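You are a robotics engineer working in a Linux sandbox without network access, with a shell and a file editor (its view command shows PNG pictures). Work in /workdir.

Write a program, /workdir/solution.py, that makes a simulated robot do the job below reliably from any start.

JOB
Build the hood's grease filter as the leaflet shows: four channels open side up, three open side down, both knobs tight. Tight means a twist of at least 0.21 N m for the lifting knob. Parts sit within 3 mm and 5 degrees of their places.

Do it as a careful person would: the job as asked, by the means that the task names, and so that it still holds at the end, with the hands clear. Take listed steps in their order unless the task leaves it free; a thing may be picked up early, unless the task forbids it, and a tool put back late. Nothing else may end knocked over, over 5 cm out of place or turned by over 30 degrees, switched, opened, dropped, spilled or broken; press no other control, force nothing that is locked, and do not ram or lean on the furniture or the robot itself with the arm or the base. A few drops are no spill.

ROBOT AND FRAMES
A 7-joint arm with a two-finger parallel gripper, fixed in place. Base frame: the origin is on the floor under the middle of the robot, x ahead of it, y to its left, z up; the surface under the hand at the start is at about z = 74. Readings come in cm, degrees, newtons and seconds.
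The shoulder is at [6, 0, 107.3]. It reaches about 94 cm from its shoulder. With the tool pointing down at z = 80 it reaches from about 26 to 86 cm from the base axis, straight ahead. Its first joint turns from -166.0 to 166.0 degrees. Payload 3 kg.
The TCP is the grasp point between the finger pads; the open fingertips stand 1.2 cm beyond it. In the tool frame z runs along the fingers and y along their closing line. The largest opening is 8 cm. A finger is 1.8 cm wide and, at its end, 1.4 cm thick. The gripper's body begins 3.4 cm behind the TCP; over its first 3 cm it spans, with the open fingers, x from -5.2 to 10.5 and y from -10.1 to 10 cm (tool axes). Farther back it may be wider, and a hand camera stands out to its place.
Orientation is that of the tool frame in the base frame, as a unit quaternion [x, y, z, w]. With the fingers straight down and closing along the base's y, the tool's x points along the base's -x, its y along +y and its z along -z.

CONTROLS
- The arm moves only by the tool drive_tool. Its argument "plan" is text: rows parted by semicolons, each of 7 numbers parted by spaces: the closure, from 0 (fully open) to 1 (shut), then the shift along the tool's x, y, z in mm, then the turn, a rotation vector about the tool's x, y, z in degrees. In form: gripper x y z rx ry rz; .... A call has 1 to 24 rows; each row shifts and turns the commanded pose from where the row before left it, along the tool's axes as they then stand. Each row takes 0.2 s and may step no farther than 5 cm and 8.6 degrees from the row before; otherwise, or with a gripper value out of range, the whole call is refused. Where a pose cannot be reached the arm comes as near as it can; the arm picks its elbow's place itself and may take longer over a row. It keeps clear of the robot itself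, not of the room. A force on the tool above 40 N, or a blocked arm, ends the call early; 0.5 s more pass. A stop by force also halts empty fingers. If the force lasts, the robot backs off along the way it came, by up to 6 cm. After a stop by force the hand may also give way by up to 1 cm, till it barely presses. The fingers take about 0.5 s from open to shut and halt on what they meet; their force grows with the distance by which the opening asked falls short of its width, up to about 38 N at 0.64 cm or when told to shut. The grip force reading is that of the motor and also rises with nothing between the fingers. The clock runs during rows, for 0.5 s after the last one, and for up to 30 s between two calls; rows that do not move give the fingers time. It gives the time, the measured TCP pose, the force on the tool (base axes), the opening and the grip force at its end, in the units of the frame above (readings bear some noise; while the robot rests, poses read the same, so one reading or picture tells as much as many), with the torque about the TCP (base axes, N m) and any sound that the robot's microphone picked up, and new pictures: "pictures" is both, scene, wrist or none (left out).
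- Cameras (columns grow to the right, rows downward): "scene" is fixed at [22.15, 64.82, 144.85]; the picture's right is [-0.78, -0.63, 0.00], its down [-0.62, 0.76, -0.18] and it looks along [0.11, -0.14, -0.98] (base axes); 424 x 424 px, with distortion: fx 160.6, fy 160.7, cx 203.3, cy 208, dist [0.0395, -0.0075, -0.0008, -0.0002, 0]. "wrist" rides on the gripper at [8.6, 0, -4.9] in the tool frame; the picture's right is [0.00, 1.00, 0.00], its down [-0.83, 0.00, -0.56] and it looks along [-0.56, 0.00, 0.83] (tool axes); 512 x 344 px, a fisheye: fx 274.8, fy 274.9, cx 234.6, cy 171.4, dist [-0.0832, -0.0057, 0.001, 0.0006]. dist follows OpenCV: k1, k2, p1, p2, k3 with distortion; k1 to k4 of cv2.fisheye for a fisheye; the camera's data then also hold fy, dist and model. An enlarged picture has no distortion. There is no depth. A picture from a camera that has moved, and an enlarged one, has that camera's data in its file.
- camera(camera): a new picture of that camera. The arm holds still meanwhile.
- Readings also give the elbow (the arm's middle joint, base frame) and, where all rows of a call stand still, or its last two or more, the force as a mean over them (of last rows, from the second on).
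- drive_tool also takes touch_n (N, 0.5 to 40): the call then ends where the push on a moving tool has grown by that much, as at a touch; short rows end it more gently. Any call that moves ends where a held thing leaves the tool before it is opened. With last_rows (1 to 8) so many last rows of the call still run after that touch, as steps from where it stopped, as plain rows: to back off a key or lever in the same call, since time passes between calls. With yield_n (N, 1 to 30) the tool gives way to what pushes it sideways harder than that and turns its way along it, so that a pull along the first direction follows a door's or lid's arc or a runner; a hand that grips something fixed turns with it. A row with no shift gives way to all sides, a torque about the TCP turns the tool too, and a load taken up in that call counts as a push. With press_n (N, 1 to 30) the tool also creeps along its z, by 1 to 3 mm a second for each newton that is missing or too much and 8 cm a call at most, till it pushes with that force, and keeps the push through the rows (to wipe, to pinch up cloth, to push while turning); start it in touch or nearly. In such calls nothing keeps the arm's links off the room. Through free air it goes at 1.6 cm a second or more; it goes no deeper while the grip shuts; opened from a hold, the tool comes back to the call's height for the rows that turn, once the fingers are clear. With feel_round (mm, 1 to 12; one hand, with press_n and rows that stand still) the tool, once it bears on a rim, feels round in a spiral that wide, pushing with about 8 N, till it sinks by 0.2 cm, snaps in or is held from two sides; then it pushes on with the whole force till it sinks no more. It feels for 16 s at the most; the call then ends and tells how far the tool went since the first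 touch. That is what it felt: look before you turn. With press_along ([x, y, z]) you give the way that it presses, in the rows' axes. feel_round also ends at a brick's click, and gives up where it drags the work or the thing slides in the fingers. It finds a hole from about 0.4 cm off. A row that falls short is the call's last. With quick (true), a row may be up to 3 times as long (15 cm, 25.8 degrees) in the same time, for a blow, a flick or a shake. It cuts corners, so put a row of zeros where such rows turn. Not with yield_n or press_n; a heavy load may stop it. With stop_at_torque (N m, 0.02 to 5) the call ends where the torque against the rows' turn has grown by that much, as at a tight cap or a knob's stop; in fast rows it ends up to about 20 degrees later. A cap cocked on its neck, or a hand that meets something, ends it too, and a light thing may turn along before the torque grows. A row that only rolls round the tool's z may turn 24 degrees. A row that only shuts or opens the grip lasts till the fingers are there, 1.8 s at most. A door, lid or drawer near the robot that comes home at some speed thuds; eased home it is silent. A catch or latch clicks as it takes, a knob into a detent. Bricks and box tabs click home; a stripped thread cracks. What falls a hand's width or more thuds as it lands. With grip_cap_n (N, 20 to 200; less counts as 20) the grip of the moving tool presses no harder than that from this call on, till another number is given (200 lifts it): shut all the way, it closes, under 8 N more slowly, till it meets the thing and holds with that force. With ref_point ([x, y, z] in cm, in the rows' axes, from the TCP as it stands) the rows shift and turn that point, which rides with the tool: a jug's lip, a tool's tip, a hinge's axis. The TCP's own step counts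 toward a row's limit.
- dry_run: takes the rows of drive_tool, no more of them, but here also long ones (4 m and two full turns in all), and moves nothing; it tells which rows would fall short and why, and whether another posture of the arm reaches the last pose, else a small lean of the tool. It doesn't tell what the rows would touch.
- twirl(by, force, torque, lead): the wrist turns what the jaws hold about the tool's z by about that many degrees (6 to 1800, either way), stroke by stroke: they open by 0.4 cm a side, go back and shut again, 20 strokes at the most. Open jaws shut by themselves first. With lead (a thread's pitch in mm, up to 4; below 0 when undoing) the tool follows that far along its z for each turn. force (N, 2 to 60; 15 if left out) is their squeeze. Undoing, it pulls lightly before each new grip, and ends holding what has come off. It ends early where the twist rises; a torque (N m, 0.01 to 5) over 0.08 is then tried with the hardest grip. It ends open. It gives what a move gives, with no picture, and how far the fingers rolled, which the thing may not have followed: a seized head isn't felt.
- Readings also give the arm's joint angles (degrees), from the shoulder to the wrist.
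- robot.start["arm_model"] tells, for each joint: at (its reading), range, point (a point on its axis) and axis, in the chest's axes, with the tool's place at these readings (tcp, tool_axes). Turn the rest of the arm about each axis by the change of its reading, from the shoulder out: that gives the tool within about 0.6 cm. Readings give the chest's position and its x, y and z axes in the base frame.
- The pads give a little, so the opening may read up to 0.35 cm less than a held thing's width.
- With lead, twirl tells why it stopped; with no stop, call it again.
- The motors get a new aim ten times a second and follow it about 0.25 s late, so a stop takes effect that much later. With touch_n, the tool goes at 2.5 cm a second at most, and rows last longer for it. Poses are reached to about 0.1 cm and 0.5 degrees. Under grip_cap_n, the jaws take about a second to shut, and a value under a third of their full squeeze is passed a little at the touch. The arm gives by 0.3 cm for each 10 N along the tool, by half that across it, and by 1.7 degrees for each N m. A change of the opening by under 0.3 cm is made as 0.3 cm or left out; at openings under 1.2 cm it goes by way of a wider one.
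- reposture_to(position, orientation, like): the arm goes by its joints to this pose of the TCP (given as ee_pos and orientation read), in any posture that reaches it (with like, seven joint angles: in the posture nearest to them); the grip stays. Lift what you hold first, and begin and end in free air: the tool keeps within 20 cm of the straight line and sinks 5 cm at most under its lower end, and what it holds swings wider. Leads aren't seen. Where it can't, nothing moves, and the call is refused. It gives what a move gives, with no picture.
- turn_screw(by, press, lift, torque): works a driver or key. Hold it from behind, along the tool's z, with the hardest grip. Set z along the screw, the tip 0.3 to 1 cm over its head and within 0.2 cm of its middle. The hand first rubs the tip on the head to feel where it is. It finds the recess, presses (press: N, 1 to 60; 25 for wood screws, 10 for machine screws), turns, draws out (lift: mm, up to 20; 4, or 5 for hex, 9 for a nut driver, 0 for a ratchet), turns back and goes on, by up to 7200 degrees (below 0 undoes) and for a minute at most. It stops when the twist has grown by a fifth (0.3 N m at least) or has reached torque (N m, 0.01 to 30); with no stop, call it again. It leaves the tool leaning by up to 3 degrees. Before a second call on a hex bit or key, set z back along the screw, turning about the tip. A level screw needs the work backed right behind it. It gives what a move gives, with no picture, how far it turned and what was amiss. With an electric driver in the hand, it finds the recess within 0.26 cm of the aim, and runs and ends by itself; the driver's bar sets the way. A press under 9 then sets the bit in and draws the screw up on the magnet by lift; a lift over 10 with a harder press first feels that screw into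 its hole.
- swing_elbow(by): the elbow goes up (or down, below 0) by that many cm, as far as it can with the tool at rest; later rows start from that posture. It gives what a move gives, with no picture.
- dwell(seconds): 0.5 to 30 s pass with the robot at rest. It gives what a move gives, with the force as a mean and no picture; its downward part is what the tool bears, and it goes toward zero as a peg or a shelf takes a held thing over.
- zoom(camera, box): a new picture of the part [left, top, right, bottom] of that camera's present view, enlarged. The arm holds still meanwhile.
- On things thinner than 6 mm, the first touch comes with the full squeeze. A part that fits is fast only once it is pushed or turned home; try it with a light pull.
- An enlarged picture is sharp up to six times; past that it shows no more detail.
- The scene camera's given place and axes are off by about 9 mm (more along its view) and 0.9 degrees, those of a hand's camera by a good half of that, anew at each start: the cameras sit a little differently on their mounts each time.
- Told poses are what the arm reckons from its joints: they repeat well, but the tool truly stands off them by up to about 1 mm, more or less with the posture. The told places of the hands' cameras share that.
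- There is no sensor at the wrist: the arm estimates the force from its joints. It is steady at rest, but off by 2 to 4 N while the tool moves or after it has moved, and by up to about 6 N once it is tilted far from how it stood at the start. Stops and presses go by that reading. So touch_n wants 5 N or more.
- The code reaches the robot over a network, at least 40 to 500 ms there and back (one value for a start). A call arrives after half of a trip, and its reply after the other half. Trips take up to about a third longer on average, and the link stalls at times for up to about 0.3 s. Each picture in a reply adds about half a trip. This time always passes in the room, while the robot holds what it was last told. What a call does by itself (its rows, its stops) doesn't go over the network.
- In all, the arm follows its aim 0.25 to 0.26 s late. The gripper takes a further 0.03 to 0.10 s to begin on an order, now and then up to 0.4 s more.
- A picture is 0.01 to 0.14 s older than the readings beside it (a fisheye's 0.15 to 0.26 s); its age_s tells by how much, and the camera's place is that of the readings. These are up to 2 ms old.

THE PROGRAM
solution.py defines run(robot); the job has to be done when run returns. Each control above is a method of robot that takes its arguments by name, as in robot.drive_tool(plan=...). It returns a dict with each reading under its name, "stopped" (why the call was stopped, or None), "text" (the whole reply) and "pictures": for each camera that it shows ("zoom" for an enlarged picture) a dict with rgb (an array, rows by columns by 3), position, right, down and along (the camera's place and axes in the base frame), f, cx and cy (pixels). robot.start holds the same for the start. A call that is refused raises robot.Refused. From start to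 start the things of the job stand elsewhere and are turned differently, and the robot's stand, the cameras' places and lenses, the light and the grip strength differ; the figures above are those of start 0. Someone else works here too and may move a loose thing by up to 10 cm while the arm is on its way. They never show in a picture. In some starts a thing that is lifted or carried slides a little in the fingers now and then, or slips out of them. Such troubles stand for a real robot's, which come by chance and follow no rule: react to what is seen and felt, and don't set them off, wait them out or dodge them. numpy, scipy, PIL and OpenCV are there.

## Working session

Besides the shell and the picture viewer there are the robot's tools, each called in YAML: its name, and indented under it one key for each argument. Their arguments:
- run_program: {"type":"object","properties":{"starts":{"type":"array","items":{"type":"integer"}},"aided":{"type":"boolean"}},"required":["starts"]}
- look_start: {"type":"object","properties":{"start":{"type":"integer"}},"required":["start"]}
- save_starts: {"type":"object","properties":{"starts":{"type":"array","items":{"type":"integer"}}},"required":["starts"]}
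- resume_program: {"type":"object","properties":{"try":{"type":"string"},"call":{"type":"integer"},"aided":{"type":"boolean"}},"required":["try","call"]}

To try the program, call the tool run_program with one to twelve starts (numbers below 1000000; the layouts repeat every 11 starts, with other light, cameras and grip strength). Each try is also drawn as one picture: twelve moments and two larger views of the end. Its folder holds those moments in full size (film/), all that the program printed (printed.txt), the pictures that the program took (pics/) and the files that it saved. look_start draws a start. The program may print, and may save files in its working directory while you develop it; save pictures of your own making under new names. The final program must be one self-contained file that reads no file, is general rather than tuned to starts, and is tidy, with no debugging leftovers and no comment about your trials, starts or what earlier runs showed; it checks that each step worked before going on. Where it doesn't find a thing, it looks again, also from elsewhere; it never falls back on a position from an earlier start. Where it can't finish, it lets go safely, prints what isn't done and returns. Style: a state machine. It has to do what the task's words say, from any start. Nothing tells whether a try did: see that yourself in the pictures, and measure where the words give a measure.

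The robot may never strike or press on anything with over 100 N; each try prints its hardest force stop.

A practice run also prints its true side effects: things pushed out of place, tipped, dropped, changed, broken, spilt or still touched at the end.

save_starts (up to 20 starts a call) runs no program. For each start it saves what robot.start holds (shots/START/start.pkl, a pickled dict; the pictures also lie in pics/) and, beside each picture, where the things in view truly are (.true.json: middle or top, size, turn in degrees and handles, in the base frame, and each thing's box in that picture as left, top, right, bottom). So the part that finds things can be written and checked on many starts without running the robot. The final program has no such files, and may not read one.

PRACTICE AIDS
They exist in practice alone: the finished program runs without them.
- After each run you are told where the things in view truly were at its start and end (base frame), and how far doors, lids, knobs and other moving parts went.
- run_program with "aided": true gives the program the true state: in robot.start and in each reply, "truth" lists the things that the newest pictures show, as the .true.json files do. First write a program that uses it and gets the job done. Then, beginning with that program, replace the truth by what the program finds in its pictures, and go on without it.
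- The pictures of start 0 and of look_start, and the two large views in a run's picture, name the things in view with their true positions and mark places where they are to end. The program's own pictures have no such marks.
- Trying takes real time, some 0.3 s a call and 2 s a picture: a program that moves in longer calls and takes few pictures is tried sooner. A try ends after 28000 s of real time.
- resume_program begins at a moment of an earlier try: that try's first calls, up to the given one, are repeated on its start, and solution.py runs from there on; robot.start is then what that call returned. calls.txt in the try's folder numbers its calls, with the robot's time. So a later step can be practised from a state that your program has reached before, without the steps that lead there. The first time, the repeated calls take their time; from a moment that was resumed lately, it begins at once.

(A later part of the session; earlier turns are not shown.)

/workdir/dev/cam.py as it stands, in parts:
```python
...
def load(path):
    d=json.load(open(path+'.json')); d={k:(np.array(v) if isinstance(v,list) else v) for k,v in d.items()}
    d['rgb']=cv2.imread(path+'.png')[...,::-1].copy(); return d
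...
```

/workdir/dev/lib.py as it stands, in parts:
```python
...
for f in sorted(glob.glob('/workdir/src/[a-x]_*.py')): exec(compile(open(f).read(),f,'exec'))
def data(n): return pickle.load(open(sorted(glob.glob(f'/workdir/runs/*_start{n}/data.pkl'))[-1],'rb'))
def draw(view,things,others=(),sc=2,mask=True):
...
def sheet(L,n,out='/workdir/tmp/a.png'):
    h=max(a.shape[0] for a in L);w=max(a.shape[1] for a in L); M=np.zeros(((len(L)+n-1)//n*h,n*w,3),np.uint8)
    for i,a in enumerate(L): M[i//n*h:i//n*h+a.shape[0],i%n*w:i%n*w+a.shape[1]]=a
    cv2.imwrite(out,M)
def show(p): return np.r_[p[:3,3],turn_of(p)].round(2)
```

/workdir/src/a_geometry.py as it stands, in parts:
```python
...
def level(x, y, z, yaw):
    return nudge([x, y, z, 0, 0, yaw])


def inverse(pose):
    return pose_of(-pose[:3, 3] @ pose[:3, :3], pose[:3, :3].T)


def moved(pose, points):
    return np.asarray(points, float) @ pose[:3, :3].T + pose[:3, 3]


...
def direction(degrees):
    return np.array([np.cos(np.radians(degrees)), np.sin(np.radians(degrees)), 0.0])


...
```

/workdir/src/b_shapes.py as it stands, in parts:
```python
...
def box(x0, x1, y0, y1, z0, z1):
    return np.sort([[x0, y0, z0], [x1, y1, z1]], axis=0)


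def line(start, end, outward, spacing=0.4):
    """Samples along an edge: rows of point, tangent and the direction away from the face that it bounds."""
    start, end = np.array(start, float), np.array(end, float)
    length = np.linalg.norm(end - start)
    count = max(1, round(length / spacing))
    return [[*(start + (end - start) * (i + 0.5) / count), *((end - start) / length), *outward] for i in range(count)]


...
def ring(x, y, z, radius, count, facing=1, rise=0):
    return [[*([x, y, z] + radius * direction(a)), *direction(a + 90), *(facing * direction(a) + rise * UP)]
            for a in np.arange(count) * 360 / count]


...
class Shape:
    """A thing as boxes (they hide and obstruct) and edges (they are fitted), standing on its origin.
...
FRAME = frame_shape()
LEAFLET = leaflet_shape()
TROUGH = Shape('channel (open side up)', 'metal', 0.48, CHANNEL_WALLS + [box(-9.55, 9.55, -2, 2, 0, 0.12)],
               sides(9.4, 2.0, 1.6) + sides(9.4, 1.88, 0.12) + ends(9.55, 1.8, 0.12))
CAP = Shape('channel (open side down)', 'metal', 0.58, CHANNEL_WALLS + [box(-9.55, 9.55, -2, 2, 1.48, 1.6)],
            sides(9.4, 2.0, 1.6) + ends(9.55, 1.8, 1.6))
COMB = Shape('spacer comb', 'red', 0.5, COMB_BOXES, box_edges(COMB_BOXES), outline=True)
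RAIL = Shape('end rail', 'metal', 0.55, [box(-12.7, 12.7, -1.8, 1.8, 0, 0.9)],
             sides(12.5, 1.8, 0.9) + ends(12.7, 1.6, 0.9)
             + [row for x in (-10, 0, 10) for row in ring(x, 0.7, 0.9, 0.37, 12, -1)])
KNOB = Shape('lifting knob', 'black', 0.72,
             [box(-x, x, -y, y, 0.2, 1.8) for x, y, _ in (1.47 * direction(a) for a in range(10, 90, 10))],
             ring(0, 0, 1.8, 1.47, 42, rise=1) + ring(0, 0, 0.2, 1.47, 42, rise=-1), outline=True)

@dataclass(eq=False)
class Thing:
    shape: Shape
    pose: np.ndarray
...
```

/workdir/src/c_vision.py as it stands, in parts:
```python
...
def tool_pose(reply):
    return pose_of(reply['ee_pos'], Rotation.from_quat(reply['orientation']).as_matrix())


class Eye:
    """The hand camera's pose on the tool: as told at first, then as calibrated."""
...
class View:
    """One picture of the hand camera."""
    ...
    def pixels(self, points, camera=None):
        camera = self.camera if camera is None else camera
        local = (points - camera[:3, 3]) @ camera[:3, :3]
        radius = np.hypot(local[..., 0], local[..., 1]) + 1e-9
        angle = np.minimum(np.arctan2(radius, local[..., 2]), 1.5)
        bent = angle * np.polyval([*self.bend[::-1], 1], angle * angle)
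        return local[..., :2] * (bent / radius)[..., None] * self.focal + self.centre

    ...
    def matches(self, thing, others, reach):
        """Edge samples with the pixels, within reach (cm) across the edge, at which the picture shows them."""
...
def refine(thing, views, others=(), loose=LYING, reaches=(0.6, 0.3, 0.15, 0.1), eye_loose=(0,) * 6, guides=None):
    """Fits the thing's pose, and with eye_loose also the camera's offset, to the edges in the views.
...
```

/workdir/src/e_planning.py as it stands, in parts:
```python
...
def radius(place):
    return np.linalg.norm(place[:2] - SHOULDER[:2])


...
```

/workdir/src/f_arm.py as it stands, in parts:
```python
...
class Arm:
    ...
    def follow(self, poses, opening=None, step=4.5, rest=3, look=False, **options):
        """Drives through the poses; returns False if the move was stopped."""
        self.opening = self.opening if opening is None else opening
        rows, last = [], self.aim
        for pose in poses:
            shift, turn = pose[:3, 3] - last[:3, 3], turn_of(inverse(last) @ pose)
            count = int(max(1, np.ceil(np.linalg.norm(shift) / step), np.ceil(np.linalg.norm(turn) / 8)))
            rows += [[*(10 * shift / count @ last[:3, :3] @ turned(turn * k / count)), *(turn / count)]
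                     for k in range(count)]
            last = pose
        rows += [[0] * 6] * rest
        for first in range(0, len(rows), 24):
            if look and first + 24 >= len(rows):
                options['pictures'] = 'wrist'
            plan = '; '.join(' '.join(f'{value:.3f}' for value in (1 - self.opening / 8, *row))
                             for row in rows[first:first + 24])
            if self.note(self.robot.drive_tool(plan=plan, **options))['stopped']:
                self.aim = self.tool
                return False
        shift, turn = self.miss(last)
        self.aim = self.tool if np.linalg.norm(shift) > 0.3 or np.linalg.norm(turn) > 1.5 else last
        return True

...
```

run_program:
  starts: [20]
  aided: true

```text
start 20: the program ran to its end; ended at 871 s after 439 calls; force stops 0; side effects: none; picture: runs/012_start20/film.png
truly, at the start (base frame, cm): filter frame middle [49.5, 20.8, 77.2], turned 176.0 degrees; baffle channel middle [45.0, 37.7, 74.8], turned -92.0 degrees; baffle channel middle [44.2, -7.5, 74.8], turned -88.0 degrees; baffle channel middle [42.4, 55.2, 74.8], turned -100.0 degrees; baffle channel middle [37.4, 73.1, 74.8], turned 166.0 degrees; baffle channel middle [45.0, -0.2, 74.8], turned 91.0 degrees; baffle channel middle [45.2, 46.3, 74.8], turned 98.0 degrees; baffle channel middle [45.1, -15.3, 74.8], turned 82.0 degrees; spacer comb middle [59.0, 50.5, 74.8], turned -90.0 degrees; end rail middle [58.9, -12.7, 74.4], turned -90.0 degrees; spacer comb middle [73.9, 52.0, 74.8], turned 163.0 degrees; end rail middle [73.2, -16.3, 74.4], turned -105.0 degrees; lifting knob middle [44.1, -28.4, 74.9], turned 179.0 degrees; lifting knob middle [37.2, -27.5, 74.9],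 turned 101.0 degrees
truly, at the end (base frame, cm): filter frame middle [49.5, 20.8, 77.2], turned 176.0 degrees; baffle channel middle [52.5, 20.6, 75.1], turned 176.0 degrees; baffle channel middle [40.4, 21.4, 75.1], turned -4.0 degrees; baffle channel middle [46.4, 21.0, 75.1], turned 176.0 degrees; baffle channel middle [58.4, 20.2, 75.1], turned 176.0 degrees; baffle channel middle [55.4, 20.4, 77.2], turned 176.0 degrees; baffle channel middle [43.5, 21.2, 77.2], turned 176.0 degrees; baffle channel middle [49.4, 20.9, 77.2], turned 176.0 degrees; spacer comb middle [49.1, 14.8, 76.7], turned 176.0 degrees; end rail middle [50.1, 30.8, 78.6], turned -4.0 degrees; spacer comb middle [49.9, 26.8, 76.7], turned 176.0 degrees; end rail middle [48.8, 10.7, 78.6], turned 176.0 degrees; lifting knob middle [44.1, -28.4, 74.9], turned 179.0 degrees; lifting knob middle [45.6, 7.8, 75.5], turned -154.0 degrees; leaflet middle [79.3, 20.6, 87.3], turned -98.0 degrees
The channel (open side up) did not go in; trying again
The fingers met something over the channel (open side down); trying again
The end rail slipped out of the fingers; trying again
The lifting knob did not go in; trying again
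The lifting knob did not go in; trying again
The lifting knob did not go in; trying again
The lifting knob did not go in; trying again
The lifting knob did not go in; trying again
The lifting knob did not go in; trying again
The lifting knob did not go in; trying again
The lifting knob did not go in; trying again
The lifting knob did not go in; trying again
The lifting knob did not go in; trying again
filled 11
```

```bash
cd /workdir && grep -v '^[0-9]* ==' runs/012_start20/log.txt | cut -c1-170 | head -120
```

```text
10 calibrated [49.45 20.81 74.00 0.00 0.00 -3.80] 0.71 7 d[-0.09 -0.69 -0.51 -0.81 0.17 0.05]
17 parts e up)[44.2 -7.5] e up)[45.  37.7]  rail[ 59.  -12.7] down)[ 45.1 -15.3] down)[45.  -0.2]  comb[59.3 50.5] down)[45.2 46.2] e up)[42.5 55.4]  rail[ 73.3 -16.4]  c
18 REACH out of reach, approached as far as the arm can: row 1
19 again channel (open side up) d[-0.03 -0.02 0.00 0.00 0.00 -0.13] 0.36
26 gripped 0.22 39.90 d[-0.03 -0.04 0.07 0.22 -0.46 -0.45]
28 held d[-0.07 -0.08 0.05 0.22 1.14 0.09] 0.67 [0.02 0.04 0.10 0.77 0.71 0.29]
29 held d[-0.07 -0.08 -0.08 0.49 0.82 0.04] 0.69 [0.02 0.04 0.09 0.76 0.73 0.30]
29 frame d[0.03 0.04 0.00 0.00 0.00 0.13] 0.71 [0.05 0.02 0.00 0.00 0.00 0.15]
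35 inserted channel (open side up) [-9.00 0.00 0.30] True 0.65 d[0.01 -0.04 -0.65 -0.12 -0.24 -0.23] [-1.90 0.80 0.10]
37 SETBACK The channel (open side up) did not go in
38 held d[-0.03 -0.08 -0.51 0.72 0.13 -0.01] 0.65 [0.02 0.04 0.09 0.77 0.74 0.31]
38 frame d[0.03 -0.03 0.00 0.00 0.00 0.02] 0.73 [0.05 0.02 0.00 0.00 0.00 0.16]
43 inserted channel (open side up) [-9.00 0.00 0.30] True 0.19 d[-0.02 -0.06 -0.19 0.07 -0.22 0.09] [-2.10 1.40 -0.60]
46 frame d[0.00 0.01 0.00 0.00 0.00 -0.19] 0.83 [0.01 0.01 0.00 0.00 0.00 0.08]
47 again channel (open side up) d[-0.08 0.07 0.00 0.00 0.00 0.37] 0.29
52 gripped 0.22 39.70 d[-0.07 0.03 0.05 0.25 -0.05 -0.02]
54 held d[-0.05 0.04 0.02 0.12 0.82 0.06] 0.66 [0.02 0.04 0.12 0.83 0.94 0.30]
55 held d[-0.08 0.02 -0.20 -0.58 1.16 0.38] 0.72 [0.01 0.04 0.08 0.75 0.64 0.28]
55 frame d[-0.13 -0.01 0.00 0.00 0.00 -0.06] 0.83 [0.06 0.02 0.00 0.00 0.00 0.18]
67 inserted channel (open side up) [9.00 0.00 0.30] True 0.11 d[0.08 -0.03 -0.11 -0.05 -0.52 -0.16] [0.00 3.30 0.50]
70 frame d[0.06 0.01 0.00 0.00 0.00 0.13] 0.85 [0.01 0.01 0.00 0.00 0.00 0.08]
71 again channel (open side up) d[0.07 0.22 0.00 0.00 0.00 0.26] 0.18
76 gripped 0.19 40.40 d[-0.06 -0.01 -0.04 0.45 0.15 0.16]
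78 held d[-0.05 0.03 0.02 -0.09 0.64 -0.06] 0.52 [0.01 0.04 0.11 0.84 0.79 0.27]
79 held d[-0.03 -0.01 -0.04 0.26 0.31 0.25] 0.63 [0.01 0.03 0.08 0.79 0.63 0.26]
79 frame d[0.01 -0.05 0.00 0.00 0.00 0.23] 0.78 [0.02 0.02 0.00 0.00 0.00 0.12]
88 inserted channel (open side up) [-3.00 0.00 0.30] True -0.01 d[-0.02 0.05 0.01 0.06 0.14 0.01] [-3.20 0.80 2.50]
91 frame d[0.02 0.02 0.00 0.00 0.00 -0.26] 0.85 [0.02 0.01 0.00 0.00 0.00 0.09]
92 again channel (open side up) d[0.02 -0.06 0.00 0.00 0.00 0.04] 0.33
98 gripped 0.22 39.70 d[-0.01 -0.03 0.05 0.12 -0.23 0.07]
100 held d[-0.04 -0.07 0.16 0.07 -0.38 0.28] 0.59 [0.01 0.04 0.10 0.88 0.90 0.26]
101 held d[-0.06 -0.09 -0.16 0.37 0.93 0.06] 0.76 [0.01 0.04 0.08 0.77 0.70 0.28]
101 frame d[-0.00 -0.00 0.00 0.00 0.00 0.09] 0.78 [0.02 0.02 0.00 0.00 0.00 0.12]
106 inserted channel (open side up) [3.00 0.00 0.30] True 0.06 d[-0.00 -0.02 -0.06 -0.07 0.28 -0.05] [0.50 0.30 -0.60]
109 frame d[-0.04 0.05 0.00 0.00 0.00 -0.09] 0.82 [0.02 0.01 0.00 0.00 0.00 0.09]
110 again spacer comb d[0.15 0.21 0.00 0.00 0.00 0.43] 0.23
116 gripped 1.33 39.60 d[0.01 0.03 0.01 0.16 -0.16 0.06]
118 held d[-0.18 -0.02 0.02 0.36 -0.46 0.17] 0.83 [0.07 0.03 0.19 0.83 1.12 0.18]
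119 held d[-0.18 -0.02 0.14 0.37 -1.02 0.14] 0.85 [0.07 0.03 0.20 0.84 1.17 0.18]
119 frame d[0.02 -0.01 0.00 0.00 0.00 -0.01] 0.82 [0.01 0.02 0.00 0.00 0.00 0.13]
131 inserted spacer comb [0.00 -6.00 1.90] True 0.14 d[-0.03 0.01 -0.14 -0.24 -0.45 0.05] [-0.50 1.40 -0.60]
134 frame d[0.01 -0.03 0.00 0.00 0.00 -0.03] 0.75 [0.02 0.02 0.00 0.00 0.00 0.11]
134 draw [65.29 55.35 76.98 195.82 2.07 -7.73] [-8.00 0.00 0.00]
135 again spacer comb d[0.22 0.29 0.00 0.00 0.00 -0.75] 0.28
138 pressed 0.11 [-1.70 -0.30 0.00]
139 drawn 0.09 [-0.50 2.80 6.40] None
140 again spacer comb d[0.02 -0.18 0.00 0.00 0.00 0.01] 0.30
141 again spacer comb d[0.01 0.13 0.00 0.00 0.00 0.10] 0.25
146 gripped 1.33 40.30 d[-0.01 0.02 0.04 -0.23 -0.03 -0.01]
148 held d[0.00 0.03 0.08 -0.34 0.37 0.02] 0.81 [0.08 0.02 0.18 0.84 1.06 0.17]
149 held d[0.01 0.03 0.16 -0.42 0.78 -0.01] 0.87 [0.07 0.02 0.19 0.83 1.06 0.16]
149 frame d[0.01 -0.01 0.00 0.00 0.00 0.00] 0.78 [0.01 0.02 0.00 0.00 0.00 0.13]
157 inserted spacer comb [0.00 6.00 1.90] True 0.07 d[-0.01 0.05 -0.07 0.05 -0.45 0.18] [-0.90 0.40 0.90]
160 frame d[0.01 -0.00 0.00 0.00 0.00 0.02] 0.73 [0.01 0.02 0.00 0.00 0.00 0.11]
161 again channel (open side down) d[0.03 0.04 0.00 0.00 0.00 0.50] 0.32
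166 gripped 3.97 40.20 d[-0.04 0.04 0.01 -0.00 0.00 0.00]
168 held d[-0.09 0.01 -0.22 0.14 -0.05 -0.38] 0.57 [0.04 0.03 0.10 0.91 0.86 0.24]
169 held d[-0.07 0.05 -0.17 -0.04 0.02 -0.15] 0.59 [0.04 0.03 0.12 0.91 0.95 0.26]
169 frame d[0.02 0.07 0.00 0.00 0.00 0.20] 0.76 [0.03 0.02 0.00 0.00 0.00 0.13]
180 inserted channel (open side down) [0.00 0.00 2.40] True -0.17 d[-0.02 -0.05 0.17 0.12 -0.02 -0.23] [-1.90 2.40 2.20]
183 frame d[-0.04 -0.02 0.00 0.00 0.00 0.02] 0.80 [0.02 0.01 0.00 0.00 0.00 0.09]
184 again channel (open side down) d[-0.04 -0.05 0.00 0.00 0.00 0.42] 0.30
189 SETBACK The fingers met something over the channel (open side down)
196 parts  rail[ 59.  -12.8] down)[44.6  5.4] down)[45.3 46.2]  rail[ 73.3 -16.4]  knob[ 44.2 -28.5]  knob[ 37.3 -27.6]
197 again channel (open side down) d[-0.13 0.03 0.00 0.00 0.00 0.46] 0.30
203 gripped 3.97 40.50 d[-0.02 0.06 0.10 -0.24 -0.10 -0.07]
205 held d[0.05 -0.05 -0.06 0.23 -0.03 -0.00] 0.76 [0.03 0.03 0.09 0.89 0.74 0.22]
206 held d[0.06 -0.02 -0.19 0.06 -0.06 -0.22] 0.60 [0.03 0.04 0.12 0.90 0.88 0.26]
206 frame d[0.01 -0.01 0.00 0.00 0.00 0.03] 0.77 [0.03 0.02 0.00 0.00 0.00 0.18]
211 inserted channel (open side down) [-6.00 0.00 2.40] True -0.28 d[-0.00 -0.05 0.28 -0.05 0.10 -0.02] [0.30 1.30 1.40]
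214 frame d[0.05 0.01 0.00 0.00 0.00 -0.19] 0.81 [0.02 0.01 0.00 0.00 0.00 0.11]
214 draw [44.56 5.43 76.80 195.00 -0.00 0.00] [-1.50 -2.60 0.00]
215 again channel (open side down) d[-0.05 -0.04 0.00 0.00 0.00 0.20] 0.30
219 pressed 0.04 [-3.50 2.00 2.00]
220 drawn 0.03 [0.60 5.00 5.00] None
221 again channel (open side down) d[0.19 0.10 0.00 0.00 0.00 0.62] 0.30
222 again channel (open side down) d[0.03 0.01 0.00 0.00 0.00 0.26] 0.25
227 gripped 3.97 40.00 d[-0.06 0.00 0.05 -0.12 -0.11 -0.21]
229 held d[-0.05 0.00 -0.18 -0.10 -0.80 -0.35] 0.66 [0.02 0.03 0.07 0.97 0.64 0.20]
230 held d[-0.08 -0.06 -0.14 0.14 0.09 -0.33] 0.66 [0.02 0.03 0.08 0.97 0.70 0.24]
230 frame d[-0.01 -0.08 0.00 0.00 0.00 -0.04] 0.85 [0.02 0.02 0.00 0.00 0.00 0.15]
243 inserted channel (open side down) [6.00 0.00 2.40] True -0.17 d[-0.02 0.06 0.17 -0.15 -0.07 0.26] [0.60 1.30 1.20]
246 frame d[-0.02 0.07 0.00 0.00 0.00 0.06] 0.88 [0.02 0.02 0.00 0.00 0.00 0.12]
247 again end rail d[-0.11 -0.09 0.00 0.00 0.00 0.17] 0.34
259 gripped 3.56 39.50 d[-0.00 0.03 -0.02 0.18 -0.14 -0.12]
261 held d[0.08 0.03 0.13 0.24 0.03 -0.04] 0.73 [0.03 0.02 0.04 0.92 0.30 0.13]
262 held d[0.07 0.03 0.13 0.28 -0.04 -0.01] 0.71 [0.03 0.02 0.04 0.93 0.29 0.15]
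262 frame d[-0.06 -0.08 0.00 0.00 0.00 0.03] 0.75 [0.01 0.07 0.00 0.00 0.00 0.18]
275 inserted end rail [0.00 -10.10 4.10] True 0.11 d[-0.05 0.03 -0.11 -0.06 0.05 0.07] [-0.90 0.60 1.40]
278 frame d[0.01 -0.04 0.00 0.00 0.00 -0.08] 0.51 [0.07 0.08 0.00 0.00 0.00 0.34]
279 again end rail d[-0.13 -0.02 0.00 0.00 0.00 0.10] 0.36
290 gripped 3.56 39.80 d[0.05 0.05 0.03 -0.24 -0.08 -0.08]
292 held d[0.14 0.05 0.16 -0.15 0.15 -0.11] 0.49 [0.03 0.03 0.09 0.96 0.60 0.19]
293 STOP drive_tool stopped in row 4: the held thing left the tool; the commanded pose is now the measured one
293 SOUND heard: thud
293 LOST [58.30 -2.38 83.98 -149.28 100.36 -0.36] stopped in row 4: the held thing left the tool; the commanded pose is now the measured one
294 SETBACK The end rail slipped out of the fingers
301 parts  rail[58.4 -6.5]  knob[ 44.2 -28.5]  knob[ 37.3 -27.7] e up)[31.5 74.5]
302 REACH out of reach, approached as far as the arm can: row 1
303 again end rail d[-0.11 -0.03 0.00 0.00 0.00 -0.15] 0.36
316 gripped 3.56 39.60 d[-0.05 -0.05 -0.04 -0.20 -0.30 0.44]
318 held d[0.01 -0.01 0.02 -0.15 -0.12 0.55] 0.49 [0.03 0.03 0.09 0.96 0.59 0.22]
319 held d[0.03 0.02 0.07 -0.15 0.08 0.41] 0.71 [0.03 0.02 0.04 0.95 0.31 0.13]
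319 frame d[-0.03 0.00 0.00 0.00 0.00 -0.12] 0.88 [0.01 0.14 0.00 0.00 0.00 0.18]
324 inserted end rail [0.00 10.10 4.10] True 0.12 d[0.06 -0.07 -0.12 -0.04 -0.08 0.03] [-0.80 3.70 -0.40]
327 frame d[0.03 0.01 0.00 0.00 0.00 0.01] 0.84 [0.07 0.14 0.00 0.00 0.00 0.38]
329 again lifting knob d[-0.03 0.19 0.00 0.00 0.00 5.59] 0.12
338 gripped 2.91 39.80 d[-0.01 -0.04 0.07 -0.45 0.14 -0.00]
340 held d[0.54 -0.04 -0.18 -0.36 2.05 -0.01] 0.92 [0.25 0.05 0.13 0.96 2.50 0.60]
341 held d[0.62 -0.04 -0.22 -0.38 1.67 -0.01] 0.92 [0.24 0.04 0.11 0.94 2.52 0.60]
341 frame d[-0.00 -0.07 0.00 0.00 0.00 0.05] 0.65 [0.04 0.02 0.00 0.00 0.00 0.18]
347 inserted lifting knob [0.00 -10.80 5.00] True 1.23 d[-0.07 0.00 -1.23 0.23 -0.23 0.20] [-1.50 0.20 3.10]
349 SETBACK The lifting knob did not go in
350 held d[0.65 -0.04 -0.23 -0.38 0.87 -0.00] 0.92 [0.23 0.04 0.11 0.94 2.49 0.60]
350 frame d[-0.02 -0.00 0.00 0.00 0.00 0.06] 0.72 [0.04 0.15 0.00 0.00 0.00 0.30]
355 inserted lifting knob [0.00 -10.80 5.00] True 1.21 d[-0.03 0.00 -1.21 0.00 -0.37 -0.10] [-1.00 1.70 0.90]
357 SETBACK The lifting knob did not go in
358 held d[0.66 -0.04 -0.23 -0.37 0.44 -0.00] 0.89 [0.23 0.04 0.12 0.94 2.53 0.60]
358 frame d[-0.01 0.00 0.00 0.00 0.00 0.04] 0.71 [0.04 0.15 0.00 0.00 0.00 0.30]
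363 inserted lifting knob [0.00 -10.80 5.00] True 1.19 d[-0.04 0.05 -1.19 -0.13 -0.09 -0.11] [-0.60 2.00 2.60]
```

```bash
cd /workdir && cat >> dev/lib.py <<'E'
SH={s.name:s for s in (FRAME,LEAFLET,TROUGH,CAP,COMB,RAIL,KNOB)}
def TH(t): return t and Thing(SH[t[0]],t[1])
class Run:
    def __init__(s,name):
        s.dir=sorted(glob.glob(f'/workdir/runs/{name}*'))[-1]; s.start,s.calls=pickle.load(open(s.dir+'/data.pkl','rb')); s.eye=Eye(s.start); s.eye.mount=s.calls[-1][3]['mount']
    def r(s,n): return s.calls[n-1][2]
    def st(s,n): return s.calls[min(n-1,len(s.calls)-1)][3]
    def view(s,n): return View(s.eye,s.r(n))
    def pics(s,a=1,b=10**6): return [n for n in range(a,min(b,len(s.calls))+1) if 'wrist' in s.r(n).get('pictures',{})]
    def held(s,n,k=0):
        h=TH(s.st(n+k)['held']); return h and Thing(h.shape,tool_pose(s.r(n))@h.pose)
    def built(s,n):
        F=TH(s.st(n)['frame']); return [F]+[Thing(t.shape,F.pose@t.pose) for t in map(TH,s.st(n)['filled'])]
    def raw(s,n,sc=1):
        im=cv2.resize(s.r(n)['pictures']['wrist']['rgb'][...,::-1],None,fx=sc,fy=sc,interpolation=cv2.INTER_CUBIC); cv2.putText(im,'%d %s'%(n,s.st(n)['state'][1]),(4,16),0,.55,(0,255,255),1); return im
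E
cat > tmp/x.py <<'E'
exec(open('/workdir/dev/lib.py').read())
R=Run('012'); print(R.pics(183,190),R.pics(328,348))
L=[R.raw(n) for n in (184,293+1,329)]
for n in (340,341,346):
    if n not in R.pics(): n=R.pics(n-1)[0]
    v=R.view(n); h=Thing(KNOB,v.tool@R.st(339)['held'][1]); im=draw(v,[h],sc=3,mask=True); L.append(im[688:1032,450:962])
L+= [(np.clip((R.raw(n,3)[688:1032,450:962]/255.)**.5*255,0,255)).astype(np.uint8) for n in (340,341)]+[(np.clip((R.raw(329,3)[450:794,450:962]/255.)**.5*255,0,255)).astype(np.uint8)]
sheet(L,3)
E
python3 tmp/x.py
```

```text
[183, 184] [329, 340, 341, 346, 348]
```

View /workdir/tmp/a.png

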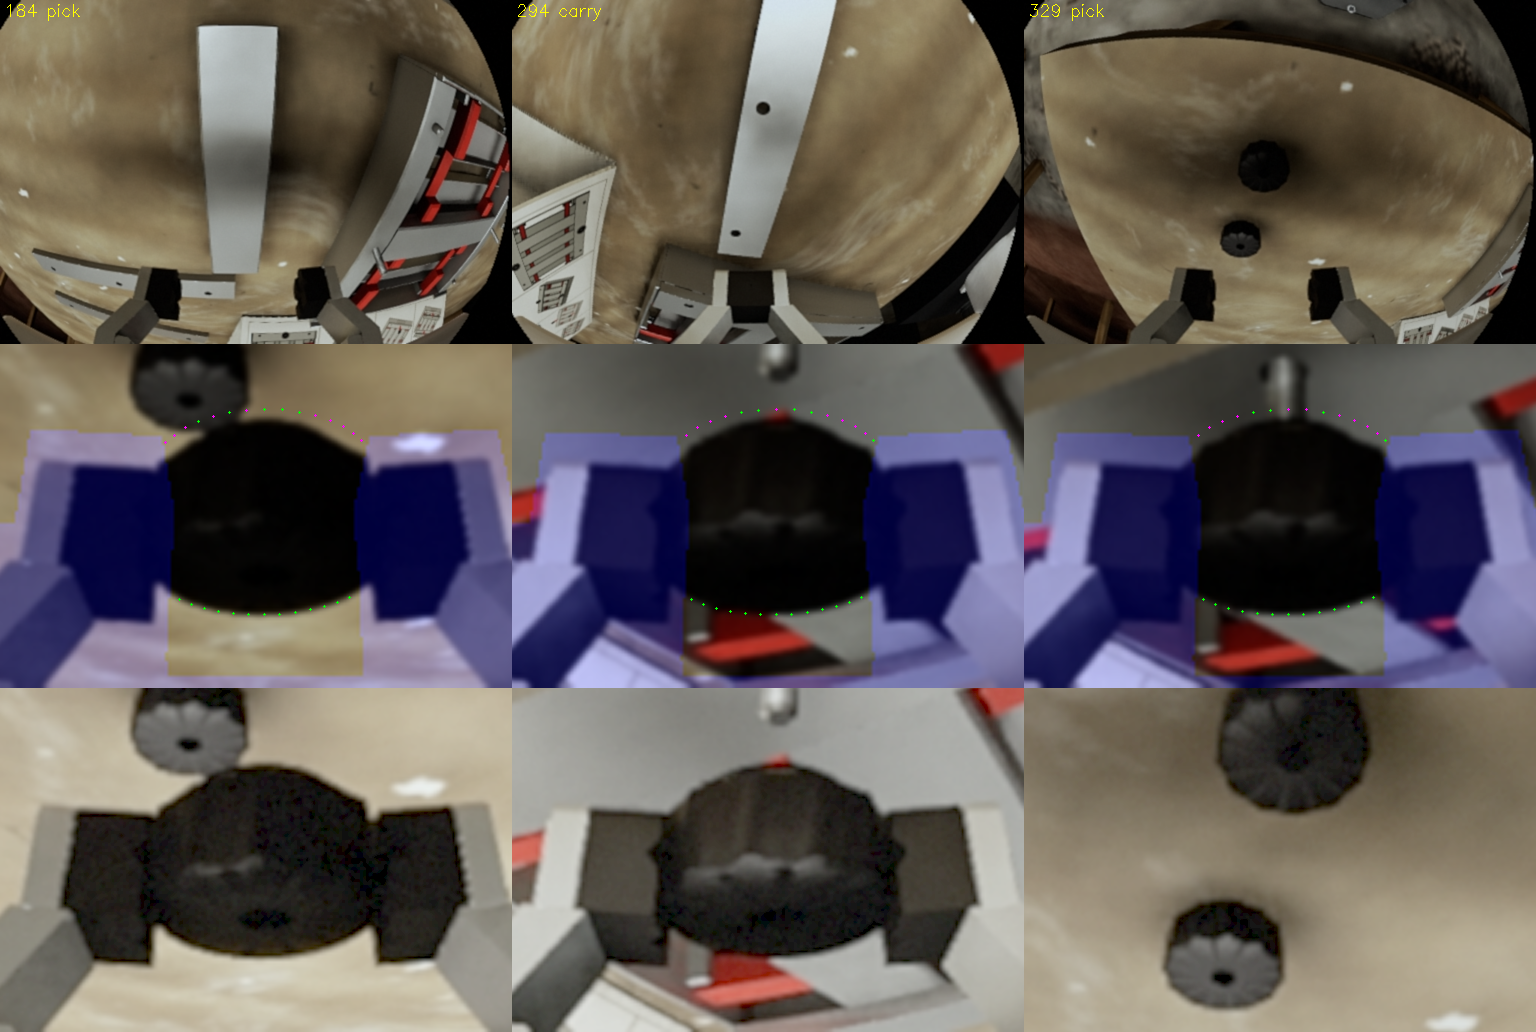

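```bash
cd /workdir && cat > tmp/x.py <<'E'
exec(open('/workdir/dev/lib.py').read())
R=Run('012')
for n in (329,340,341,346,348):
    print(n,R.r(n)['ee_pos'],[(t['centre'],t['yaw'],t['tilt'],t['foot_top_z']) for t in R.r(n)['truth'] if 'knob' in t['name']])
def knob(r,lo,hi=1.8): return Shape('k','black',.7,[box(-x, x, -y, y, lo, hi) for x, y, _ in (r * direction(a) for a in range(10, 90, 10))],ring(0,0,hi,r,42,rise=1)+ring(0,0,lo,r,42,rise=-1),outline=True)
def resid(t,views):
    o=[]
    for v in views:
        p,px,n,w=v.matches(t,(),.2); m=((v.pixels(moved(t.pose,p))-px)*n).sum(1); o.append((np.median(m[p[:,2]>1]),np.median(m[p[:,2]<1]),np.std(m)))
    return np.round(o,2).tolist()
v=R.view(329)
for r,lo in ((1.47,.2),(1.47,.35),(1.47,.5),(1.44,.3),(1.5,.4),(1.5,.6)):
    K=knob(r,lo); print(r,lo)
    for c in ((44.1,-28.4),(37.2,-27.5)):
        t=refine(Thing(K,level(*c,74,0)),[v],loose=(1,1,0,0,0,0))[0]; print('   table',t.place,resid(t,[v]))
    h=R.st(339)['held'][1]
    for n in (340,341):
        w=R.view(n); t=Thing(K,w.tool@h); print('   held',resid(t,[w]), show(inverse(w.tool)@refine(t,[w],loose=(1,1,1,0,0,0))[0].pose)[:3],show(h)[:3])
E
python3 tmp/x.py; python3 - <<'E'
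import cv2,numpy as np,glob
fs=sorted(glob.glob('/workdir/runs/007_start9/pics/*wrist.png')); print(len(fs))
L=[cv2.resize((np.clip((cv2.imread(f)/255.)**.5*255,0,255)).astype(np.uint8)[120:344,130:340],None,fx=2,fy=2,interpolation=cv2.INTER_CUBIC) for f in fs[1:9]]
cv2.imwrite('/workdir/tmp/a.png',np.vstack([np.hstack(L[:4]),np.hstack(L[4:8])]))
E
```

```text
329 [37.47, -27.69, 84.03] [([44.1, -28.4, 74.9], 179.0, 0, [74.0, 75.8]), ([37.2, -27.5, 74.9], 101.0, 0, [74.0, 75.8])]
340 [37.24, -27.53, 83.98] [([44.1, -28.4, 74.9], 179.0, 0, [74.0, 75.8]), ([37.2, -27.5, 83.2], 101.0, 0, [82.3, 84.1])]
341 [48.75, 9.91, 83.94] [([44.1, -28.4, 74.9], 179.0, 0, [74.0, 75.8]), ([48.7, 9.9, 83.2], 158.0, 1, [82.3, 84.1])]
346 [48.3, 9.35, 82.95] [([44.1, -28.4, 74.9], 179.0, 0, [74.0, 75.8]), ([48.3, 9.3, 82.2], 158.0, 2, [81.2, 83.1])]
348 [48.32, 9.36, 82.13] [([44.1, -28.4, 74.9], 179.0, 0, [74.0, 75.8]), ([48.3, 9.4, 81.4], 158.0, 2, [80.4, 82.3])]
1.47 0.2
   table [ 44.422 -28.346  74.   ] [[2.79, 0.07, 1.28]]
   table [ 37.219 -27.541  74.   ] [[0.25, 2.28, 1.3]]
   held [[0.77, 5.55, 2.29]] [-0.85 -0.02  2.03] [ 0.01 -0.04  1.63]
   held [[0.72, 4.55, 2.1]] [-0.73 -0.03  1.98] [ 0.01 -0.04  1.63]
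1.47 0.35
   table [ 44.192 -28.374  74.   ] [[1.28, 0.7, 0.6]]
   table [ 37.24  -27.536  74.   ] [[0.44, 1.04, 0.81]]
   held [[0.77, 2.64, 1.18]] [-0.47 -0.02  1.87] [ 0.01 -0.04  1.63]
   held [[0.72, 2.21, 0.99]] [-0.36 -0.05  1.82] [ 0.01 -0.04  1.63]
1.47 0.5
   table [ 44.072 -28.373  74.   ] [[0.54, 0.51, 0.41]]
   table [ 37.213 -27.539  74.   ] [[0.23, 0.49, 0.65]]
   held [[0.77, -0.12, 1.23]] [-0.02 -0.06  1.69] [ 0.01 -0.04  1.63]
   held [[0.72, -0.85, 1.26]] [ 0.05 -0.07  1.65] [ 0.01 -0.04  1.63]
1.44 0.3
   table [ 44.199 -28.363  74.   ] [[1.11, 0.66, 0.66]]
   table [ 37.258 -27.53   74.   ] [[0.18, 0.54, 0.89]]
   held [[0.48, 2.97, 1.35]] [-0.48 -0.03  1.87] [ 0.01 -0.04  1.63]
   held [[0.36, 2.27, 1.17]] [-0.39 -0.04  1.82] [ 0.01 -0.04  1.63]
1.5 0.4
   table [ 44.183 -28.384  74.   ] [[1.5, 0.84, 0.59]]
   table [ 37.233 -27.538  74.   ] [[0.78, 1.3, 0.72]]
   held [[0.99, 2.25, 1.07]] [-0.39 -0.05  1.85] [ 0.01 -0.04  1.63]
   held [[0.92, 1.72, 0.89]] [-0.35 -0.07  1.83] [ 0.01 -0.04  1.63]
1.5 0.6
   table [ 44.019 -28.388  74.   ] [[0.58, 0.62, 0.36]]
   table [ 37.191 -27.544  74.   ] [[0.43, 0.78, 0.56]]
   held [[0.99, -1.35, 2.18]] [ 0.07 -0.05  1.66] [ 0.01 -0.04  1.63]
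   held [[0.92, -2.02, 1.94]] [ 0.19 -0.08  1.6 ] [ 0.01 -0.04  1.63]
13
```

View /workdir/tmp/a.png

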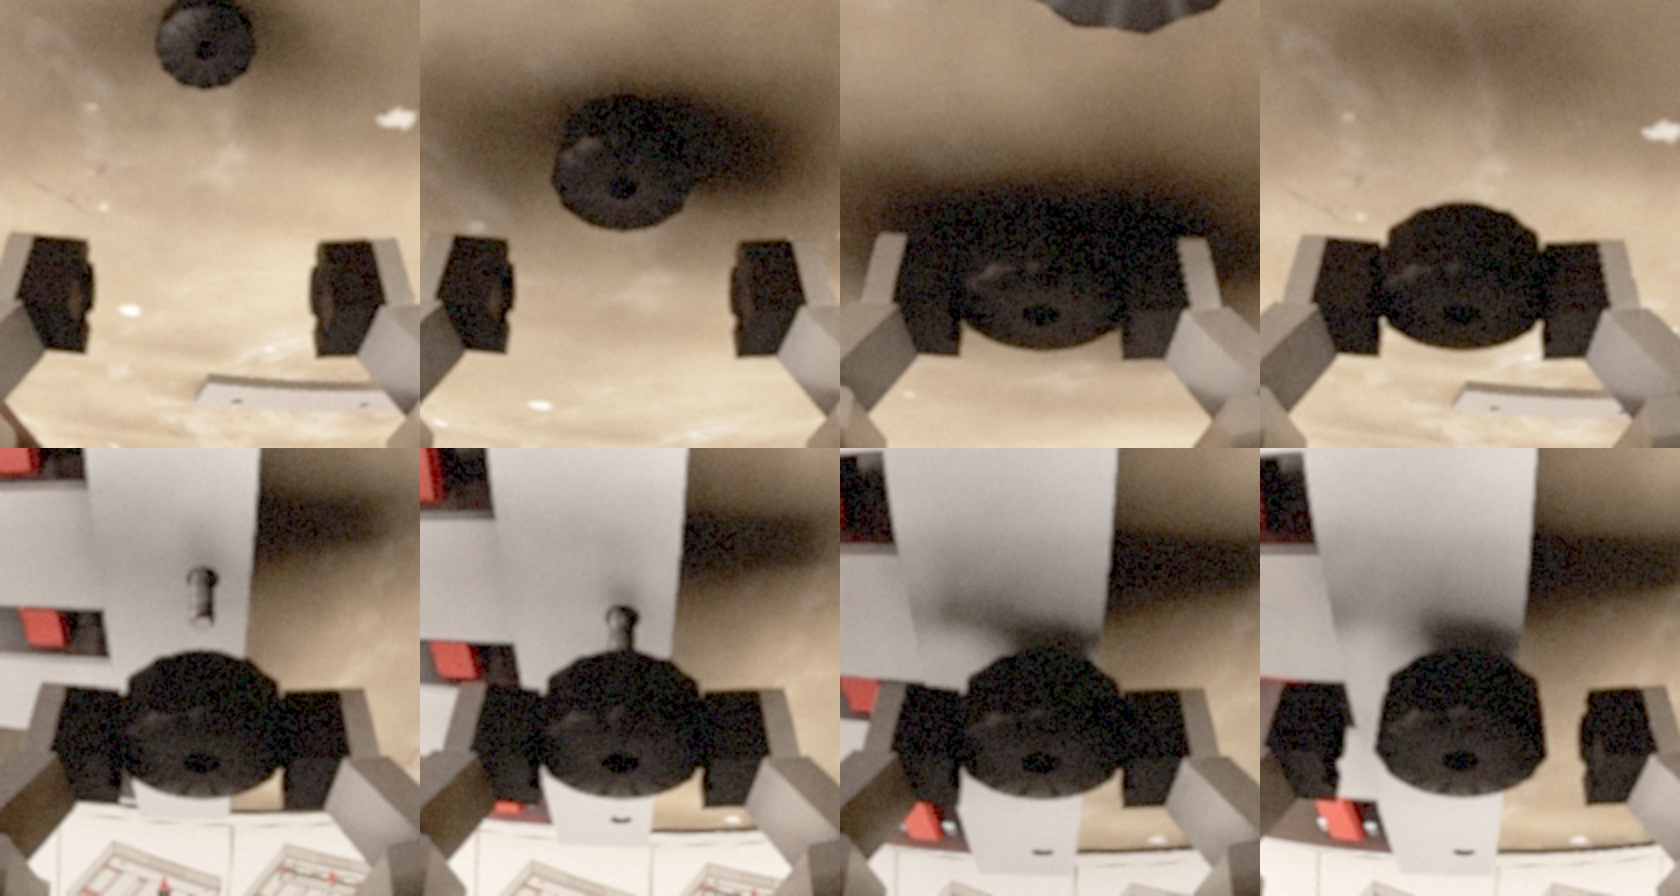

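```bash
cd /workdir && python3 - <<'E'
p='src/b_shapes.py'; s=open(p).read()
a=s.index("KNOB = Shape("); b=s.index("\n\n@dataclass")
s=s[:a]+'''KNOB = Shape('lifting knob', 'black', 0.72, disc(1.44, 0.5, 1.8) + disc(0.88, 0, 0.5),
             ring(0, 0, 1.8, 1.44, 42, rise=1) + ring(0, 0, 0.5, 1.44, 42, rise=-1) + ring(0, 0, 0, 0.88, 26, rise=-1),
             outline=True)
'''+s[b:]
s=s.replace('''def line(start''','''def disc(size, z0, z1):
    """Boxes that fill a disc of that radius."""
    return [box(-x, x, -y, y, z0, z1) for x, y, _ in (size * direction(a) for a in range(10, 90, 10))]


def line(start''')
open(p,'w').write(s)
E
cat > tmp/x.py <<'E'
exec(open('/workdir/dev/lib.py').read())
R=Run('012'); L=[]
for n in (168,169,181,183,  55,68,70, 262,276):
    v=R.view(n); h=R.held(n,1)
    if R.st(n)['state'][1]=='verify' : h=R.built(n+1)[-1]
    elif h is None: h=R.held(n)
    im=draw(v,[h],sc=1.3,mask=False); cv2.putText(im,'%d %s'%(n,R.st(n)['state'][1]),(4,16),0,.55,(0,255,255),1); L.append(im)
sheet(L,3)
v=R.view(340); print(show(inverse(v.tool)@refine(Thing(KNOB,v.tool@R.st(339)['held'][1]),[v],loose=(1,1,1,0,0,0))[0].pose))
E
python3 tmp/x.py
```

```text
[   0.15   -0.07    1.6     0.   -179.86   -0.71]
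```

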